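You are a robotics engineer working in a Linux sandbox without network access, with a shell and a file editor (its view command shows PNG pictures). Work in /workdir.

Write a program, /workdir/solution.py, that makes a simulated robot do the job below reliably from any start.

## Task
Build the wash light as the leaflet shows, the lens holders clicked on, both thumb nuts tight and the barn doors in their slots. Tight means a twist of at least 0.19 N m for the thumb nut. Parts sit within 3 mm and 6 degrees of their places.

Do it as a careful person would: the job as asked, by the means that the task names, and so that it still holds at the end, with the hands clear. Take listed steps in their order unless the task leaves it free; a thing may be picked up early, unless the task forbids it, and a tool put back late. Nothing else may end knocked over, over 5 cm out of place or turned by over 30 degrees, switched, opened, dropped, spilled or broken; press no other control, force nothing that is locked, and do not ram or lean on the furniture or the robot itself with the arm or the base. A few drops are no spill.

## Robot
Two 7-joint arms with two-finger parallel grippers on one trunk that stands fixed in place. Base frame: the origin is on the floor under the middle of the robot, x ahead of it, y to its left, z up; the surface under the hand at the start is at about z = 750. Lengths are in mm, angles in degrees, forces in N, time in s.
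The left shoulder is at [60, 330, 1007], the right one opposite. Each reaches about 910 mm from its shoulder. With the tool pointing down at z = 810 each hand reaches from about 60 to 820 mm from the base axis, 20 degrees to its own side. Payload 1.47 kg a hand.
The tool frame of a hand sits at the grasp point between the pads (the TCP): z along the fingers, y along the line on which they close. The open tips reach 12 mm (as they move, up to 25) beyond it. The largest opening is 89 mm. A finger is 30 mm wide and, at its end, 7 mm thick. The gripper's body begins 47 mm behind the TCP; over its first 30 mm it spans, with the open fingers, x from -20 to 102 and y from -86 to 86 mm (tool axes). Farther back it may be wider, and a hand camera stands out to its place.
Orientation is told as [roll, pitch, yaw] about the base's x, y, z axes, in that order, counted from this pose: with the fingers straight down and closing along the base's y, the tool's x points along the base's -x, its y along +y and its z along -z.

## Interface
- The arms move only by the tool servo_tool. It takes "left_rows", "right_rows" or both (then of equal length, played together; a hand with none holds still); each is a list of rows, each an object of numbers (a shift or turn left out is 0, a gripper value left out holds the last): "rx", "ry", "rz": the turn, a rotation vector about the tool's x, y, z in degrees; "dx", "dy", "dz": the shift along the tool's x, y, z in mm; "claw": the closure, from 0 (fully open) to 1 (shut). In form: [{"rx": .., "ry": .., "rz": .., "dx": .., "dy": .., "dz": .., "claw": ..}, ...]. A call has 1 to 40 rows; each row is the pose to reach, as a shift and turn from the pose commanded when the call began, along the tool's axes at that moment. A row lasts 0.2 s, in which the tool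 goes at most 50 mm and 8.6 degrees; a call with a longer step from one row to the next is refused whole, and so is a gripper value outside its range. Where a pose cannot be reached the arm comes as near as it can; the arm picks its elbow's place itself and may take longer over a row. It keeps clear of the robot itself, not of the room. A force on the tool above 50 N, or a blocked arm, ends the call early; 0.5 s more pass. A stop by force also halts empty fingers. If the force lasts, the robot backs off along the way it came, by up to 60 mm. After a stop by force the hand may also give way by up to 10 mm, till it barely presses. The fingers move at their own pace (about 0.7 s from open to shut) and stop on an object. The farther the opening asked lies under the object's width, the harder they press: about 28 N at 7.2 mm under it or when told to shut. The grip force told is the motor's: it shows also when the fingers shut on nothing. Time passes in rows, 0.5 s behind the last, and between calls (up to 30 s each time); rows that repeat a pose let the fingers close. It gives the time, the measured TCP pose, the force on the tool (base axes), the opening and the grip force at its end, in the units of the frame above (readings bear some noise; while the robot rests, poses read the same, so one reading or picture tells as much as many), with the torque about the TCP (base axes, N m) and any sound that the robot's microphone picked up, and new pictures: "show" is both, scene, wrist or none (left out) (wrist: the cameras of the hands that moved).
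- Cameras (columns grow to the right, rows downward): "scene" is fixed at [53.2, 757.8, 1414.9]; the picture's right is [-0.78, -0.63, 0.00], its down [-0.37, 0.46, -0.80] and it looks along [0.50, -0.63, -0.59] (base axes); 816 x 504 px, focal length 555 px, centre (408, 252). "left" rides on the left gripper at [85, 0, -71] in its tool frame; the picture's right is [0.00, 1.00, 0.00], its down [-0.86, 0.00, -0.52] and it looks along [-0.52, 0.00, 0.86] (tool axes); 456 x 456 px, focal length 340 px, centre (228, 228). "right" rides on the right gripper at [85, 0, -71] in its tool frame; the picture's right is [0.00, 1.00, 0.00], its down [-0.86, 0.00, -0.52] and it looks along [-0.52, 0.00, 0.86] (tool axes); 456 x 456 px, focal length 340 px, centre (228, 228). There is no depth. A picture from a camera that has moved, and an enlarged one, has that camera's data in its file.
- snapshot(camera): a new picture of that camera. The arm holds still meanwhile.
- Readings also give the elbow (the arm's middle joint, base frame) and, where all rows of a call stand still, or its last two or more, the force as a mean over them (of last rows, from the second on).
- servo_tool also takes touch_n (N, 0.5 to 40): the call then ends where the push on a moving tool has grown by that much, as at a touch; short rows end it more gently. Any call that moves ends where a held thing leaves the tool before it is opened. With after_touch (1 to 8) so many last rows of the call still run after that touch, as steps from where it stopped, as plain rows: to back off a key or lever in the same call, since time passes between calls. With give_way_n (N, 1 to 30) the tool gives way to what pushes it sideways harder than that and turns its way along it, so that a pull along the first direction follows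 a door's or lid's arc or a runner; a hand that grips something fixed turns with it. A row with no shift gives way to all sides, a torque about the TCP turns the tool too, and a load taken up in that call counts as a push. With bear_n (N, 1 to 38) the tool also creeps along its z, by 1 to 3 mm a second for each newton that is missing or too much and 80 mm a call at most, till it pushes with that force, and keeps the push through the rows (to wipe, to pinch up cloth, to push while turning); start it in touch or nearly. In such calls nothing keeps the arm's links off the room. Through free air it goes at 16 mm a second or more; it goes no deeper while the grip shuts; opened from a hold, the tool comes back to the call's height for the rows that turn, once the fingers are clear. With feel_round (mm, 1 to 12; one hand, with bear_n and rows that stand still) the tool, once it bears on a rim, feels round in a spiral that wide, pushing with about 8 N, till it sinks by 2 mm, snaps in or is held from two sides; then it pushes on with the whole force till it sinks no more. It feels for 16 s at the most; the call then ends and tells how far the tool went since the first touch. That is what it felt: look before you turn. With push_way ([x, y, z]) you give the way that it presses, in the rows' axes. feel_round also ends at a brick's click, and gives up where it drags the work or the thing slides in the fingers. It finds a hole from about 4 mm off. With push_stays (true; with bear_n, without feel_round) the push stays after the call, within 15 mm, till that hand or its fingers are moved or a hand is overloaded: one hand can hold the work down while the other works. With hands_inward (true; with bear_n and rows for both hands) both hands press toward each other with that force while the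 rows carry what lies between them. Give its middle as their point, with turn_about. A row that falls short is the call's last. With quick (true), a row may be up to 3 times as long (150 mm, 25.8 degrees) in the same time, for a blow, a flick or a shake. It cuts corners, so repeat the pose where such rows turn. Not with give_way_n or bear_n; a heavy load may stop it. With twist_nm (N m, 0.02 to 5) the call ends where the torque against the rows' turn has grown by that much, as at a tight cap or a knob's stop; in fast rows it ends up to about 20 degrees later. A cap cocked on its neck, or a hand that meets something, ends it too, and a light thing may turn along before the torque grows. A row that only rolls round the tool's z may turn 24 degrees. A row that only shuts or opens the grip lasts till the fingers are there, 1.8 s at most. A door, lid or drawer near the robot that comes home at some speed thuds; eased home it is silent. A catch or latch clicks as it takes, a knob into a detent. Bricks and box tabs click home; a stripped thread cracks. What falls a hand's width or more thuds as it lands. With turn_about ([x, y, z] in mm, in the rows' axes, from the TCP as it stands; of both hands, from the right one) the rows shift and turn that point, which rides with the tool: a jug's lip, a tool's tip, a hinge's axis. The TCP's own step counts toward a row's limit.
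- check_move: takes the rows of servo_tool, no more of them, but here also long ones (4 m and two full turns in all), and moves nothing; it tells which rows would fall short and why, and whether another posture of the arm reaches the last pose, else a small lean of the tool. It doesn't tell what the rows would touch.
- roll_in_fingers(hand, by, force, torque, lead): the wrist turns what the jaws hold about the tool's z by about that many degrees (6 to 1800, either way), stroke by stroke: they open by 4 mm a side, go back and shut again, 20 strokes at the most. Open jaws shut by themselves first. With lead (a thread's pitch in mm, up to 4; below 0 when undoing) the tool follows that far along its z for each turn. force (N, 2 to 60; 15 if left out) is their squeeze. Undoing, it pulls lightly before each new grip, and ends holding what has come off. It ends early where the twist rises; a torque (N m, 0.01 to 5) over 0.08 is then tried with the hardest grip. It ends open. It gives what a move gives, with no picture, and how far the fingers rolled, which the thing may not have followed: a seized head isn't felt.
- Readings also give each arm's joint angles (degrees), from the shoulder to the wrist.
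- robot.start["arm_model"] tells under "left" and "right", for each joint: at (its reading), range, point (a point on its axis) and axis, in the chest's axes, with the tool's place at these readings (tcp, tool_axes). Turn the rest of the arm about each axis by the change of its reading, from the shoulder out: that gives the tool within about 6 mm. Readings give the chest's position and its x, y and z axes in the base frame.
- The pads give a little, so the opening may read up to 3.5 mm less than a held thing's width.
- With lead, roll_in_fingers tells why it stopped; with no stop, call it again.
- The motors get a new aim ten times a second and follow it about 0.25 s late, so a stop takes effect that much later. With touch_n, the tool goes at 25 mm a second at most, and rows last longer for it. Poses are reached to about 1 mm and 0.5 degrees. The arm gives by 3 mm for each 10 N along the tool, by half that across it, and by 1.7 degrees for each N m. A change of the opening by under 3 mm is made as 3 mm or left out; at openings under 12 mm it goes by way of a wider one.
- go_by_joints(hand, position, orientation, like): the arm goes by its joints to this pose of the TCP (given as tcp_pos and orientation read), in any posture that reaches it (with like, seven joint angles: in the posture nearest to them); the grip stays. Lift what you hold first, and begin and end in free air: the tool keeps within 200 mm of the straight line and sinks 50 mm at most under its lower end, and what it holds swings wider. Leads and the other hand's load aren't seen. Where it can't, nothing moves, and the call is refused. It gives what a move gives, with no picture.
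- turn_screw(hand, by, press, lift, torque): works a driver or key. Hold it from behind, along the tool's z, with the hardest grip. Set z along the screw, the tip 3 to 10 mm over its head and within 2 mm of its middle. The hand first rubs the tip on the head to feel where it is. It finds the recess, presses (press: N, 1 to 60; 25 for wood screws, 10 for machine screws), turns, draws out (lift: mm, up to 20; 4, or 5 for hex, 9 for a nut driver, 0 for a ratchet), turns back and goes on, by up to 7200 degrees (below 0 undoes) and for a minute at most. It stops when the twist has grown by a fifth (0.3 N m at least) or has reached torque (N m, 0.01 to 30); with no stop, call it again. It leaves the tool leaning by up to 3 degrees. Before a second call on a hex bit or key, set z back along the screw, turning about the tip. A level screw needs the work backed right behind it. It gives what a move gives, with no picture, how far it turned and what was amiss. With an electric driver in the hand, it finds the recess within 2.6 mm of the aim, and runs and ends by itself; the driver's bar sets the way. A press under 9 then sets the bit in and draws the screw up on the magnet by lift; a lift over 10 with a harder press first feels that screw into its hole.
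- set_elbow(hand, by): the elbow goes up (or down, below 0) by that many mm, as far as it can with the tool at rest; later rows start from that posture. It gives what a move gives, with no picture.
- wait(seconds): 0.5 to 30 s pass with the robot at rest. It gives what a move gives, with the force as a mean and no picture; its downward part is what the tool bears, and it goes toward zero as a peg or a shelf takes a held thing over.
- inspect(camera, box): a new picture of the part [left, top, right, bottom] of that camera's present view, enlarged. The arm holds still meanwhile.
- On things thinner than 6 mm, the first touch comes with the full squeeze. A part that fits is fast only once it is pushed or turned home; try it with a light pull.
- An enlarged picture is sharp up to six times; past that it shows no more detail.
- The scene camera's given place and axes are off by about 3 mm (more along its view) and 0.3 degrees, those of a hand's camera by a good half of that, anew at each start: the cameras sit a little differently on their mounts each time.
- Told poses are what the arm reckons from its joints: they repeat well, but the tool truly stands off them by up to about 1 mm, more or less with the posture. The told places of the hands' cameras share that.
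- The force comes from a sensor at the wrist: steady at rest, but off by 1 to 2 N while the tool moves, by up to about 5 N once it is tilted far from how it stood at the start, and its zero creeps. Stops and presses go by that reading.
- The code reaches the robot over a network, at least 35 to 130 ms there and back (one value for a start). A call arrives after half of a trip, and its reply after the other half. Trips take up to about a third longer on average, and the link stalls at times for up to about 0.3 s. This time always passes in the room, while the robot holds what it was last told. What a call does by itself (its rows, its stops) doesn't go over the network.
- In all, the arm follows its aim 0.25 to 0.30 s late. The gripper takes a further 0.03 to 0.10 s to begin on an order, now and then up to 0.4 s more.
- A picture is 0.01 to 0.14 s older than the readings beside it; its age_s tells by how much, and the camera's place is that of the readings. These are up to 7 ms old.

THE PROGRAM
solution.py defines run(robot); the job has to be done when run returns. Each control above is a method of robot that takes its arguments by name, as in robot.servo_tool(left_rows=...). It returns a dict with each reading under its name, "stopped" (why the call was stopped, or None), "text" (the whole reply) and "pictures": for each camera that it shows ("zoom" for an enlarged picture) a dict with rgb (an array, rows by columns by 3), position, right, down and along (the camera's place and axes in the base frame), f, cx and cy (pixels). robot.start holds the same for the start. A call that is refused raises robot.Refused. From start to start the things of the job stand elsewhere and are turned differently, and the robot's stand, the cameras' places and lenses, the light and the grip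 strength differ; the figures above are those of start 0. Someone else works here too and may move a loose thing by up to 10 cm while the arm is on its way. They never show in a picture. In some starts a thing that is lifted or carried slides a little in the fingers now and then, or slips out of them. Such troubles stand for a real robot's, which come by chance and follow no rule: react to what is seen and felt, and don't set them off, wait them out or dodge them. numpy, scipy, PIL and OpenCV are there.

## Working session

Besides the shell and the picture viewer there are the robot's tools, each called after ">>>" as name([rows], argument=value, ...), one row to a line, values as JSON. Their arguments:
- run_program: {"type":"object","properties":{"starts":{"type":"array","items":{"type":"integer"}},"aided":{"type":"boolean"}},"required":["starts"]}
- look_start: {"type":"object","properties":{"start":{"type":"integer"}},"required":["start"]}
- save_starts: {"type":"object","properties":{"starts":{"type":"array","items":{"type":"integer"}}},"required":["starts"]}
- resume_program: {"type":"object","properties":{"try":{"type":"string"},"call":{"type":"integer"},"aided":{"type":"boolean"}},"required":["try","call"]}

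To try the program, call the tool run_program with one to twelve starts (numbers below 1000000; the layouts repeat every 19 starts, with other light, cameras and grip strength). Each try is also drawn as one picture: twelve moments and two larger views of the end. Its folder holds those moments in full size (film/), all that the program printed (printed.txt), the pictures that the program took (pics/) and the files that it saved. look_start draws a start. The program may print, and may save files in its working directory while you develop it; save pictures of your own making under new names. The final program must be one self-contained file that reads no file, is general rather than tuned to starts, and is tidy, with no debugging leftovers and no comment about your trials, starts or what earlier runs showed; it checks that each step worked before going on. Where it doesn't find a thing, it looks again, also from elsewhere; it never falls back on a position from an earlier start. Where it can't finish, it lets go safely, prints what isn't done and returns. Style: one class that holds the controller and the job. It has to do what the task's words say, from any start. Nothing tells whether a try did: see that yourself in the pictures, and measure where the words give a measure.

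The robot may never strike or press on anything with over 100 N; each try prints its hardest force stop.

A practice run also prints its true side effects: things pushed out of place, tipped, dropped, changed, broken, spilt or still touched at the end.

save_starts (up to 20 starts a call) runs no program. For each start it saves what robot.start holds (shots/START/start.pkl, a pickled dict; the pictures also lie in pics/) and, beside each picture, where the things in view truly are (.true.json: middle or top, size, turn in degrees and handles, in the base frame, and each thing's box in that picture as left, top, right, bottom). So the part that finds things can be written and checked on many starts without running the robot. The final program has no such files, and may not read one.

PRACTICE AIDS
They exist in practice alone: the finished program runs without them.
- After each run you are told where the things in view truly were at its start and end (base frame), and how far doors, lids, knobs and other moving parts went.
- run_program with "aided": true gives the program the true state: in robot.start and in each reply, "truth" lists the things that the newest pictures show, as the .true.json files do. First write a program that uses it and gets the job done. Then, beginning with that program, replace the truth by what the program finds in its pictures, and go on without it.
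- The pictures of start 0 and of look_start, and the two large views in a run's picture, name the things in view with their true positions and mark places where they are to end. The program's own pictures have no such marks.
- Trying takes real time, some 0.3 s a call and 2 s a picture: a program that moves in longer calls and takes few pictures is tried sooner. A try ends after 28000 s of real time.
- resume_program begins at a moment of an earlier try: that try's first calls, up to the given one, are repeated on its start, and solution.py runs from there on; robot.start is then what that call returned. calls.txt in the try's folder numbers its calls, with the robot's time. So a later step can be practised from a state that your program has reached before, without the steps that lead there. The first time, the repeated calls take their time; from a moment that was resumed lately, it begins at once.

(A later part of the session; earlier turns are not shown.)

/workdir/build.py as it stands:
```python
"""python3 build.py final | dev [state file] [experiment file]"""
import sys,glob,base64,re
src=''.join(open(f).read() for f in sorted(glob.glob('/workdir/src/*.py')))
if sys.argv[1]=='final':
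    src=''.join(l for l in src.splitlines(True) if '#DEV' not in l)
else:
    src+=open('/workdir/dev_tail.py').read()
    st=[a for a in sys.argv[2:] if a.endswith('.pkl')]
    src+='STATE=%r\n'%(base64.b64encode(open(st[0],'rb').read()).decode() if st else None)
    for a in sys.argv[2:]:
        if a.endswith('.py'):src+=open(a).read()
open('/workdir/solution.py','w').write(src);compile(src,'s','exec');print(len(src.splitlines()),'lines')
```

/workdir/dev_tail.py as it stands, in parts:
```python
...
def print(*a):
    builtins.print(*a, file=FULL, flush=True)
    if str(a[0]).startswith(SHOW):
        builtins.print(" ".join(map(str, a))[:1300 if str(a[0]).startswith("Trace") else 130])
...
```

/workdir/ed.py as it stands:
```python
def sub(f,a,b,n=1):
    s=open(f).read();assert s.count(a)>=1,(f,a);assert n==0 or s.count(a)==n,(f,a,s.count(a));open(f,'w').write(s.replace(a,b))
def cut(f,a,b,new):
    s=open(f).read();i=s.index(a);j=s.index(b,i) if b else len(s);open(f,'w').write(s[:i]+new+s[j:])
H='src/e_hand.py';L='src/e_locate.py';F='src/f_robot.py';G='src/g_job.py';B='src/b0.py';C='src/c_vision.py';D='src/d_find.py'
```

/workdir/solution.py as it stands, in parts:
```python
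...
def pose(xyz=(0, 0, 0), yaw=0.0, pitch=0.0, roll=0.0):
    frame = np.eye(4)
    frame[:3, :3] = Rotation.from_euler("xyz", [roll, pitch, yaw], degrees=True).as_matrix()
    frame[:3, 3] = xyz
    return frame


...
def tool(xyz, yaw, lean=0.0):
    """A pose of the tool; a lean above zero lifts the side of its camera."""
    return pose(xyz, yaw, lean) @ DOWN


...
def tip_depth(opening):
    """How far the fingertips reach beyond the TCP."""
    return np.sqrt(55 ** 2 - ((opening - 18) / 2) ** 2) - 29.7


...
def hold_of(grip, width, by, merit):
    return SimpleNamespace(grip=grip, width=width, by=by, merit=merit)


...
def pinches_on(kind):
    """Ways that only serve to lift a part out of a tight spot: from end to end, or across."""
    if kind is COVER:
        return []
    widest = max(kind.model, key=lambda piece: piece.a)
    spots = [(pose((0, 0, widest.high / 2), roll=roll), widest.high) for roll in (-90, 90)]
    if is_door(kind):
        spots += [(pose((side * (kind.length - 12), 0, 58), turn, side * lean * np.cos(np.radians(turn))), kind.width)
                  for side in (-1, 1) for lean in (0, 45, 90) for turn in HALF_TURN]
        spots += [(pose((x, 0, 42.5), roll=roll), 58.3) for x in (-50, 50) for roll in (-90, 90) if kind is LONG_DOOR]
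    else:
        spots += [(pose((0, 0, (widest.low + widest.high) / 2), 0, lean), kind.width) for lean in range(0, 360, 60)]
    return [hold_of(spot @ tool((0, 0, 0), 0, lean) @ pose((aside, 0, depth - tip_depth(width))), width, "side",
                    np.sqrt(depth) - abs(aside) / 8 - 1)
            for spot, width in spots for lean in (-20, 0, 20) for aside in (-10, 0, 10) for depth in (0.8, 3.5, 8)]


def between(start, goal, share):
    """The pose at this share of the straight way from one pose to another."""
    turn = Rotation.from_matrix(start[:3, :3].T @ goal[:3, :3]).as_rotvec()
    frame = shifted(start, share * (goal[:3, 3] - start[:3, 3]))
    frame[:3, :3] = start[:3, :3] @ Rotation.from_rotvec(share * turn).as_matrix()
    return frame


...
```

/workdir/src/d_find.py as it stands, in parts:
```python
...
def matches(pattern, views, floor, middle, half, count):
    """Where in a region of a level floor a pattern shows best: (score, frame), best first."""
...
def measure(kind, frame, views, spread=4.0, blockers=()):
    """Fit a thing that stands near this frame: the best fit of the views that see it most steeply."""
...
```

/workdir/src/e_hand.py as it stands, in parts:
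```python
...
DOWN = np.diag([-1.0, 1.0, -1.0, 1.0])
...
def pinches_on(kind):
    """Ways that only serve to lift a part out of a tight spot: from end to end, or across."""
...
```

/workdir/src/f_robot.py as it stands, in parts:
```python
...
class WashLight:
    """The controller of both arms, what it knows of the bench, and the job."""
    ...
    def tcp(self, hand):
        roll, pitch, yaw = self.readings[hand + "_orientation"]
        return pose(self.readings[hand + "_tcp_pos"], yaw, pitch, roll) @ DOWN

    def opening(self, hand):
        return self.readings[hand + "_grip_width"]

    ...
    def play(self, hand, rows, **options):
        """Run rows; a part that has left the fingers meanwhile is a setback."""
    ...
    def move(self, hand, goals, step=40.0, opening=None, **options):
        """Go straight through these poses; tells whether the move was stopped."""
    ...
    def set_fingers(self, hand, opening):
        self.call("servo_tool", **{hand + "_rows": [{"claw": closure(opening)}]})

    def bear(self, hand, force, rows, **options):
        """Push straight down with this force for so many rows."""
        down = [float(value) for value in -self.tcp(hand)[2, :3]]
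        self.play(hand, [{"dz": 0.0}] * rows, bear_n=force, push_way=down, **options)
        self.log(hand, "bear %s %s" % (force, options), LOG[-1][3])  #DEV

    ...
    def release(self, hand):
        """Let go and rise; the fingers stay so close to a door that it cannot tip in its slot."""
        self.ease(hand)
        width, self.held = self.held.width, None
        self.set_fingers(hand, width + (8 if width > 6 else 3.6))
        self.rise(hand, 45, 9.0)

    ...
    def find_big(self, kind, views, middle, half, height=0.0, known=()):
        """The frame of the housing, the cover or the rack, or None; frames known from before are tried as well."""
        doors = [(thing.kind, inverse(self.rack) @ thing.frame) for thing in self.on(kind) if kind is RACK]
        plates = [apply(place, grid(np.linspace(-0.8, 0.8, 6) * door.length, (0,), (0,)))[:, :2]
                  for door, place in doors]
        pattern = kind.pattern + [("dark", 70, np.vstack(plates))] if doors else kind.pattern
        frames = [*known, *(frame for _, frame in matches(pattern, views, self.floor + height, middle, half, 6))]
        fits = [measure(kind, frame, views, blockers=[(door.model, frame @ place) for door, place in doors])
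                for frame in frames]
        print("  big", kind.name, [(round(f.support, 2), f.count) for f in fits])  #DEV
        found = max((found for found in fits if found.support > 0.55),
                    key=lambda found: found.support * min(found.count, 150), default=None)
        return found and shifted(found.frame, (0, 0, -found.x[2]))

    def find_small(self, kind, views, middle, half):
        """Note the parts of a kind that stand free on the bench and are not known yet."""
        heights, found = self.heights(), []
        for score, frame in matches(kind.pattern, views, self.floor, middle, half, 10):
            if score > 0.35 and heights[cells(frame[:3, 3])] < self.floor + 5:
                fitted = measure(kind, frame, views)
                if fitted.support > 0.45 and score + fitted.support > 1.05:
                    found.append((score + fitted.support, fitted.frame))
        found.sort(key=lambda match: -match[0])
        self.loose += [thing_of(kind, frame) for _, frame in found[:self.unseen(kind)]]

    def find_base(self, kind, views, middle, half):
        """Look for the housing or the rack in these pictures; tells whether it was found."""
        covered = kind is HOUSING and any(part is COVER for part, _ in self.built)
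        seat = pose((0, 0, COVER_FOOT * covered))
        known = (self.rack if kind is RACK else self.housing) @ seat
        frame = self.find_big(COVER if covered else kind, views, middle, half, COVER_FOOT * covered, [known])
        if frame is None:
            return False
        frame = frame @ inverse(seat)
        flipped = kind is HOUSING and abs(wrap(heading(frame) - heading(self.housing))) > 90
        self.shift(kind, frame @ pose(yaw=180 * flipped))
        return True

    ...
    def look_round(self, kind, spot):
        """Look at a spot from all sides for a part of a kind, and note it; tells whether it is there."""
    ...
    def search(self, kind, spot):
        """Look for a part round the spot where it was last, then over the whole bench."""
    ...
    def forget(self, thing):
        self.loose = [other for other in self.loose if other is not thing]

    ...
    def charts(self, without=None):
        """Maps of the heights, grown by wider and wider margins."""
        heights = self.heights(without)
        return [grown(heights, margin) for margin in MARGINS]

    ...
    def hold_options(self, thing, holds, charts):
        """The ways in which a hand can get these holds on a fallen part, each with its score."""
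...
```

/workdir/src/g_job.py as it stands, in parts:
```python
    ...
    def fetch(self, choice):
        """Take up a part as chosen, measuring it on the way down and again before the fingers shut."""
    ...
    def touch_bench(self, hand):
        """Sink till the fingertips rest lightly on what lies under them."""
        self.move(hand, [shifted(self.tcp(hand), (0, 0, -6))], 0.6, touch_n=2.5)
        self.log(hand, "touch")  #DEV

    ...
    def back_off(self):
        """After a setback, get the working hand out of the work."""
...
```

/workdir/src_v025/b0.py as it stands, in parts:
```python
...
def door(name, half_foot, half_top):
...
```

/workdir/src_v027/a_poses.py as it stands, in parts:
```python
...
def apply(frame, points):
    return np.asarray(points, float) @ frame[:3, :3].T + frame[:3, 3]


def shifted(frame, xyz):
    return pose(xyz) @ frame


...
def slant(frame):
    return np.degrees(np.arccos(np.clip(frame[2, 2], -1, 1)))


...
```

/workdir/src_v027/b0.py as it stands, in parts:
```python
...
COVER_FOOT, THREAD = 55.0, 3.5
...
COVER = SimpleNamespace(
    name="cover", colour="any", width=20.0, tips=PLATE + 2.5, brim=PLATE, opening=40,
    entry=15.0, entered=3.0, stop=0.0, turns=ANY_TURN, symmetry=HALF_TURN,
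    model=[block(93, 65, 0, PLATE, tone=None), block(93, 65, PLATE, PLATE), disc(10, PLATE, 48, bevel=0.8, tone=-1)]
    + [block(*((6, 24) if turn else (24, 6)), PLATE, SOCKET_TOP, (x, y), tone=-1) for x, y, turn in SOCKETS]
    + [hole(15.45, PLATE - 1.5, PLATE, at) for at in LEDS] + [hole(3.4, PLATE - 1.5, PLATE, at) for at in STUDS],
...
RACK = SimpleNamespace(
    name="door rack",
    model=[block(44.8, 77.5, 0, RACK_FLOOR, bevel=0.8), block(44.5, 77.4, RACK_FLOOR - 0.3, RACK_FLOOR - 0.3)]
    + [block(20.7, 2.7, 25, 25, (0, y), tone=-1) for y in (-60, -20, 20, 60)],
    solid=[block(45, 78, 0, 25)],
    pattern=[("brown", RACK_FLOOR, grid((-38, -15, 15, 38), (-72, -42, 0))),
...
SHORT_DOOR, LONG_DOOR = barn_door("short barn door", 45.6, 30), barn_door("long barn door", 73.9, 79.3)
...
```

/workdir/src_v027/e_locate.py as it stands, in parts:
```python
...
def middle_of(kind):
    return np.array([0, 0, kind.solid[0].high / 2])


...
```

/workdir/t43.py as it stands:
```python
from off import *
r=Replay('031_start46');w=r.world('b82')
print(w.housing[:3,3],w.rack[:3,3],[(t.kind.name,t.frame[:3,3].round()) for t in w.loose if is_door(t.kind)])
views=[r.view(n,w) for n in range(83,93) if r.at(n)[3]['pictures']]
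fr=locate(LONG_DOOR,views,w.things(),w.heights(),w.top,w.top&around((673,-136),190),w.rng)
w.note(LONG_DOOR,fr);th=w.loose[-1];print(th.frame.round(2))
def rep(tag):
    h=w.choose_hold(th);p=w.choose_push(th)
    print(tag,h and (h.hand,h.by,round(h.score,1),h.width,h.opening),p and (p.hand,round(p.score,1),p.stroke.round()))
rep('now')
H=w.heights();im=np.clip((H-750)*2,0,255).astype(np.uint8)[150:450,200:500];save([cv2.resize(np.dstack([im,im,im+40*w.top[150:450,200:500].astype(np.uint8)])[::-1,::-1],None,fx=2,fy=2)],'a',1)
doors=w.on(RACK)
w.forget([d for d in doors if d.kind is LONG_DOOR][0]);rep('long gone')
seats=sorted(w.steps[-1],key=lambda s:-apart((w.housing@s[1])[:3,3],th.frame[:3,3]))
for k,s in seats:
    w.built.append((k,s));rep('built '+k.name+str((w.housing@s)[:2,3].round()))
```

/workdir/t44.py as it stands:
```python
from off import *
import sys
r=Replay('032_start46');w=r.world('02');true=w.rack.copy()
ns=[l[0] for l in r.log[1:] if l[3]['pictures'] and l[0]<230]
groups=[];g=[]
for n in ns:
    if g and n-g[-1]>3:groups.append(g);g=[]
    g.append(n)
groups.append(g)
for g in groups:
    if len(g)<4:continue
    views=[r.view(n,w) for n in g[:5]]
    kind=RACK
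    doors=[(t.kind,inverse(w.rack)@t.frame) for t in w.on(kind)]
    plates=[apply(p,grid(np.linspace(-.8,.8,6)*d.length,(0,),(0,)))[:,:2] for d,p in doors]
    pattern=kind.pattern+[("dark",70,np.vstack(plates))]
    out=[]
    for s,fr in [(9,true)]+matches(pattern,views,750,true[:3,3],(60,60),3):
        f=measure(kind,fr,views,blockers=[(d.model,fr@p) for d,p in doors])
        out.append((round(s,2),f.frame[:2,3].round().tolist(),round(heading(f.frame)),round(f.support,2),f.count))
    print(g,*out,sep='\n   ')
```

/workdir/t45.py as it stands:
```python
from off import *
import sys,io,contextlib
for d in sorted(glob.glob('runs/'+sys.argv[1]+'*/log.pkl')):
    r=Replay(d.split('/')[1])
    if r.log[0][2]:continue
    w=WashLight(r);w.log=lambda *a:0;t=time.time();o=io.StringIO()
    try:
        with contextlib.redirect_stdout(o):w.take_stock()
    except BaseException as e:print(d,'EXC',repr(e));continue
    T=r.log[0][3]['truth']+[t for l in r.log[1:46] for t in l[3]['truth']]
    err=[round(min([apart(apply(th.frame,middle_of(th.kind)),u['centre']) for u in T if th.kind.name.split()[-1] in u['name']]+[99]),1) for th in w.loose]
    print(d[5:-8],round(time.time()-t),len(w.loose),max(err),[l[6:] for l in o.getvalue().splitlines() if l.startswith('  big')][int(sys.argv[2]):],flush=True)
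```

```bash
cd /workdir && python3 - <<'EOF'
from ed import *
cut(F,"        frames = [*known, *(frame","    def find_small(",'''        guesses = [(0.6, frame) for frame in known] + matches(pattern, views, self.floor + height, middle, half, 6)
        options = []
        for score, frame in guesses:
            found = measure(kind, frame, views, blockers=[(door.model, frame @ place) for door, place in doors])
            print("  big", kind.name, round(score, 2), round(found.support, 2), found.count)  #DEV
            if found.support > 0.55:
                merit = score / 2 + found.support * min(found.count / 150, 1)
                options.append((merit, shifted(found.frame, (0, 0, -found.x[2]))))
        return max(options, key=lambda option: option[0])[1] if options else None

''')
sub(F,'''        known = (self.rack if kind is RACK else self.housing) @ seat
        frame = self.find_big(COVER if covered else kind, views, middle, half, COVER_FOOT * covered, [known])
''','''        known = [] if self.top is None else [(self.rack if kind is RACK else self.housing) @ seat]
        frame = self.find_big(COVER if covered else kind, views, middle, half, COVER_FOOT * covered, known)
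''')
EOF
sed -i 's/^from off import \*/from off import */; s/print(d\[5:-8\].*/print(d[5:-8],round(time.time()-t),len(w.loose),sorted(err)[-4:],[l[16:] for l in o.getvalue().splitlines() if l.startswith("  big door")][:3],flush=True)/' t45.py; (python3 t45.py 025_start5 3 & python3 t45.py 025_start4 3 ; python3 t45.py 028 0; wait) 2>&1 | cut -c1-200; sed -n '/def find_big/,/def search_base/p' src/f_robot.py
```

```text
025_start50 10 17 [2.5, 3.1, 3.2, 3.2] ['0.62 0.91 239', '0.41 0.18 53', '0.33 0.6 240']
025_start40 10 17 [1.7, 2.3, 2.5, 99] ['0.65 0.83 292', '0.42 0.18 73', '0.38 0.45 203']
025_start51 9 17 [1.7, 2.1, 99, 99] ['0.66 0.89 261', '0.36 0.59 242', '0.33 0.37 184']
025_start42 10 17 [2.0, 5.1, 99, 99] ['0.65 0.93 279', '0.41 0.41 248', '0.36 0.49 248']
025_start52 11 17 [1.7, 2.2, 99, 99] ['0.66 0.97 410', '0.39 0.51 192', '0.35 0.17 74']
025_start48 10 17 [1.6, 2.0, 99, 99] ['0.64 0.8 285', '0.4 0.46 165', '0.34 0.43 200']
025_start53 11 17 [1.3, 1.4, 99, 99] ['0.52 0.97 299', '0.37 0.66 205', '0.36 0.26 89']
028_start103 11 17 [2.7, 2.8, 3.3, 99] ['0.67 0.9 273', '0.34 0.47 204', '0.32 0.22 88']
025_start54 11 17 [1.4, 1.8, 1.9, 99] ['0.68 0.86 281', '0.31 0.19 61', '0.28 0.14 87']
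028_start108 11 17 [1.7, 2.3, 2.4, 2.4] ['0.64 0.77 296', '0.46 0.23 46', '0.36 0.54 213']
028_start111 10 17 [2.0, 2.2, 99, 99] ['0.68 0.83 277', '0.39 0.44 128', '0.3 0.53 271']
025_start55 11 17 [1.7, 1.8, 2.0, 2.4] ['0.65 0.91 416', '0.44 0.21 106', '0.4 0.61 187']
028_start112 6 17 [1.3, 1.4, 99, 99] ['0.66 0.93 450', '0.43 0.7 195', '0.4 0.5 267']
    def find_big(self, kind, views, middle, half, height=0.0, known=()):
        """The frame of the housing, the cover or the rack, or None; frames known from before are tried as well."""
        doors = [(thing.kind, inverse(self.rack) @ thing.frame) for thing in self.on(kind) if kind is RACK]
        plates = [apply(place, grid(np.linspace(-0.8, 0.8, 6) * door.length, (0,), (0,)))[:, :2]
                  for door, place in doors]
        pattern = kind.pattern + [("dark", 70, np.vstack(plates))] if doors else kind.pattern
        guesses = [(0.6, frame) for frame in known] + matches(pattern, views, self.floor + height, middle, half, 6)
        options = []
        for score, frame in guesses:
            found = measure(kind, frame, views, blockers=[(door.model, frame @ place) for door, place in doors])
            print("  big", kind.name, round(score, 2), round(found.support, 2), found.count)  #DEV
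            if found.support > 0.55:
                merit = score / 2 + found.support * min(found.count / 150, 1)
                options.append((merit, shifted(found.frame, (0, 0, -found.x[2]))))
        return max(options, key=lambda option: option[0])[1] if options else None

    def find_small(self, kind, views, middle, half):
        """Note the parts of a kind that stand free on the bench and are not known yet."""
        heights, found = self.heights(), []
        for score, frame in matches(kind.pattern, views, self.floor, middle, half, 10):
            if score > 0.35 and heights[cells(frame[:3, 3])] < self.floor + 5:
                fitted = measure(kind, frame, views)
                if fitted.support > 0.45 and score + fitted.support > 1.05:
                    found.append((score + fitted.support, fitted.frame))
        found.sort(key=lambda match: -match[0])
        self.loose += [thing_of(kind, frame) for _, frame in found[:self.unseen(kind)]]

    def find_base(self, kind, views, middle, half):
        """Look for the housing or the rack in these pictures; tells whether it was found."""
        covered = kind is HOUSING and any(part is COVER for part, _ in self.built)
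        seat = pose((0, 0, COVER_FOOT * covered))
        known = [] if self.top is None else [(self.rack if kind is RACK else self.housing) @ seat]
        frame = self.find_big(COVER if covered else kind, views, middle, half, COVER_FOOT * covered, known)
        if frame is None:
            return False
        frame = frame @ inverse(seat)
        flipped = kind is HOUSING and abs(wrap(heading(frame) - heading(self.housing))) > 90
        self.shift(kind, frame @ pose(yaw=180 * flipped))
        return True

    def search_base(self, kind, spot):
```

```bash
cd /workdir && python3 - <<'EOF'
from ed import *
sub(F,"            if found.support > 0.55:\n                merit","            if found.support > 0.55 and found.count > 40:\n                merit")
EOF
sed -i 's/(60,60),3)/(60,60),6)/' t44.py; python3 t44.py | head -24
cat > e6.py <<'EOF'
def EXPERIMENT(w):
    import builtins
    hand = "right"
    def where():
        r = w.play(hand, [{"dz": 0.0}], show="wrist")
        return min((t for t in r["truth"] if "long" in t["name"]), key=lambda t: t["centre"][2])
    w.strayed = []
    w.search(LONG_DOOR, np.array([341., -241, 751]))
    for lean, press, under in VARIANTS:
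        th = [t for t in w.loose if t.fallen][0]
        holds = [h for h in pinches_on(LONG_DOOR) if abs(h.width - 58.3) < 0.1]
        opts = [o for o in w.hold_options(th, holds, w.charts(th)) if abs(slant(th.frame @ o.grip @ DOWN) - lean) < 5 and o.hand == hand]
        c = max(opts, key=lambda o: o.score)
        w.shunned = []
        def touch(h):
            WashLight.touch_bench(w, h)
            if press:
                w.bear(h, press, 4)
        def grasp(h, width):
            w.set_fingers(h, width - under)
            return abs(w.opening(h) - width) < 3
        w.touch_bench, w.grasp = touch, grasp
        try:
            w.fetch(c)
            f = w.readings[hand + "_grip_force"]
            here = w.tcp(hand)
            w.move(hand, [shifted(here, (60, 0, 0)), shifted(here, (-30, 0, 0)), here], 26.0)
            w.move(hand, [shifted(here, (0, 0, -26))], 3.0, touch_n=3)
            w.release(hand)
            builtins.print(lean, press, under, "OK", f)
        except Setback as s:
            builtins.print(lean, press, under, s, w.opening(hand))
            w.back_off()
        w.strayed = []
        w.forget(th)
        w.look_round(LONG_DOOR, apply(th.frame, middle_of(LONG_DOOR)))
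VARIANTS = [(0, 0, 12), (20, 0, 12), (0, 10, 12), (20, 10, 12), (0, 10, 4), (20, 0, 4), (20, 10, 4)]
SHOW = ("Trace",)
EOF
ls runs/032_start46/*.pkl | tr '\n' ' '; python3 build.py dev runs/032_start46/state_b216.pkl e6.py; grep -c . runs/032_start46/calls.txt; head -3 runs/032_start46/calls.txt
```

```text
[84, 86, 88, 90, 92, 95, 97]
   (9, [578.0, -292.0], -89, 0.84, 512)
   (0.52, [545.0, -325.0], -179, 0.52, 188)
   (0.49, [578.0, -292.0], -89, 0.84, 515)
   (0.44, [574.0, -275.0], -60, 0.16, 92)
   (0.4, [517.0, -293.0], 91, 0.54, 226)
   (0.31, [614.0, -289.0], 29, 0.12, 92)
[119, 121, 123, 125, 127, 130]
   (9, [578.0, -292.0], -89, 0.96, 587)
   (0.51, [545.0, -324.0], -179, 0.67, 189)
   (0.47, [578.0, -292.0], -89, 0.96, 575)
   (0.42, [518.0, -292.0], 91, 0.5, 192)
   (0.41, [565.0, -247.0], -6, 0.19, 126)
   (0.34, [617.0, -291.0], -89, 0.58, 312)
[138, 140, 142, 144, 146, 149]
   (9, [578.0, -291.0], -89, 0.99, 600)
   (0.52, [545.0, -324.0], -179, 0.5, 172)
   (0.48, [578.0, -291.0], -89, 0.98, 600)
   (0.42, [515.0, -285.0], 82, 0.23, 105)
   (0.41, [570.0, -263.0], -52, 0.11, 70)
   (0.39, [618.0, -291.0], -89, 0.6, 323)
[157, 159, 161, 163, 165, 168]
   (9, [578.0, -292.0], -89, 0.98, 597)
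   (0.5, [545.0, -325.0], -179, 0.56, 179)
runs/032_start46/log.pkl runs/032_start46/state_01.pkl runs/032_start46/state_02.pkl runs/032_start46/state_03.pkl runs/032_start46/state_04.pkl runs/032_start46/state_b117.pkl runs/032_start46/state_b136.pkl runs/032_start46/state_b155.pkl runs/032_start46/state_b174.pkl runs/032_start46/state_b193.pkl runs/032_start46/state_b216.pkl runs/032_start46/state_b273.pkl 2114 lines
313
1 4.7 s servo_tool
2 6.6 s go_by_joints
3 9.3 s servo_tool
```

>>> resume_program(try="032_start46", call=216, aided=true)

```text
start 46: the program ran to its end; ended at 988 s after 169 calls; force stops 0; side effects: none; picture: runs/033_start46/film.png
truly, at the start (base frame, mm): wash light housing middle [565.0, -62.0, 800.0], turned 90.0 degrees; frosted lens middle [442.0, -364.0, 758.0], turned -148.0 degrees; frosted lens middle [459.0, -206.0, 758.0], turned -101.0 degrees; frosted lens middle [309.0, 110.0, 758.0], turned -156.0 degrees; frosted lens middle [372.0, -121.0, 758.0], turned 176.0 degrees; front cover middle [592.0, 280.0, 774.0], turned 104.0 degrees; cover spacer middle [328.0, -28.0, 765.0], turned -44.0 degrees; cover spacer middle [409.0, -52.0, 765.0], turned -5.0 degrees; long barn door middle [639.0, -291.0, 800.0], turned -89.0 degrees; long barn door middle [599.0, -292.0, 800.0], turned -89.0 degrees; short barn door middle [557.0, -292.0, 800.0], turned -89.0 degrees; short barn door middle [517.0, -293.0, 800.0], turned -89.0 degrees; lens holder middle [269.0, 242.0, 760.0], turned -45.0 degrees; lens holder middle [439.0, 273.0, 760.0], turned -90.0 degrees; lens holder middle [563.0, 98.0, 760.0], turned -70.0 degrees; lens holder middle [425.0, 147.0, 760.0], turned 28.0 degrees
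truly, at the end (base frame, mm): wash light housing middle [565.0, -62.0, 800.0], turned 90.0 degrees; frosted lens middle [442.0, -364.0, 758.0], turned -148.0 degrees; frosted lens middle [459.0, -206.0, 758.0], turned -101.0 degrees; frosted lens middle [309.0, 110.0, 758.0], turned -156.0 degrees; frosted lens middle [372.0, -121.0, 758.0], turned 176.0 degrees; front cover middle [576.0, -62.0, 823.0], turned 90.0 degrees; cover spacer middle [328.0, -28.0, 765.0], turned -44.0 degrees; cover spacer middle [409.0, -52.0, 765.0], turned -5.0 degrees; long barn door middle [518.0, -61.0, 869.0], turned -90.0 degrees; long barn door middle [357.0, -230.0, 752.0], turned 129.0 degrees; short barn door middle [557.0, -292.0, 800.0], turned -89.0 degrees; short barn door middle [517.0, -293.0, 800.0], turned -89.0 degrees; lens holder middle [269.0, 242.0, 760.0], turned -45.0 degrees; lens holder middle [439.0, 273.0, 760.0], turned -90.0 degrees; lens holder middle [563.0, 98.0, 760.0], turned -70.0 degrees; lens holder middle [425.0, 147.0, 760.0], turned 28.0 degrees
0 0 12 the fingers did not get it 74.4
20 0 12 OK 27.6
0 10 12 the fingers did not get it 74.9
20 10 12 OK 27.7
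0 10 4 OK 0.1
20 0 4 OK 17.9
20 10 4 OK 17.7
peak MB 221 limit (-1, -1)
```

```bash
cd /workdir && python3 - <<'EOF'
from ed import *
cut(H,'''    return [hold_of(spot @ tool((0, 0, 0), 0, lean) @ pose((aside''',"def between(",'''    holds = []
    for (spot, width), lean, aside, depth in itertools.product(spots, (-20, 0, 20), (-10, 0, 10), (0.8, 3.5, 8)):
        slips = width > 50 and lean == 0  # a door's thin edge slips under fingertips that stand level
        holds.append(hold_of(spot @ tool((0, 0, 0), 0, lean) @ pose((aside, 0, depth - tip_depth(width))), width,
                             "side", np.sqrt(depth) - abs(aside) / 8 - 1 - 8 * slips))
    return holds


''')
EOF
python3 t43.py | tail -6; python3 build.py final && awk 'length>120' solution.py | head; grep -c "DEV" solution.py; cp solution.py final_v034.py; cp -r src src_v034; python3 -m pyflakes solution.py 2>&1 | head
```

```text
now None None
long gone ('right', 'side', np.float64(-0.5), 58.3, 74.3) None
built short barn door[577.  24.] ('right', 'side', np.float64(-0.5), 58.3, 74.3) None
built long barn door[518. -61.] ('right', 'side', np.float64(-0.5), 58.3, 74.3) None
built long barn door[634. -62.] None None
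built short barn door[ 576. -148.] None None
1962 lines
0
python3.13: No module named pyflakes
```

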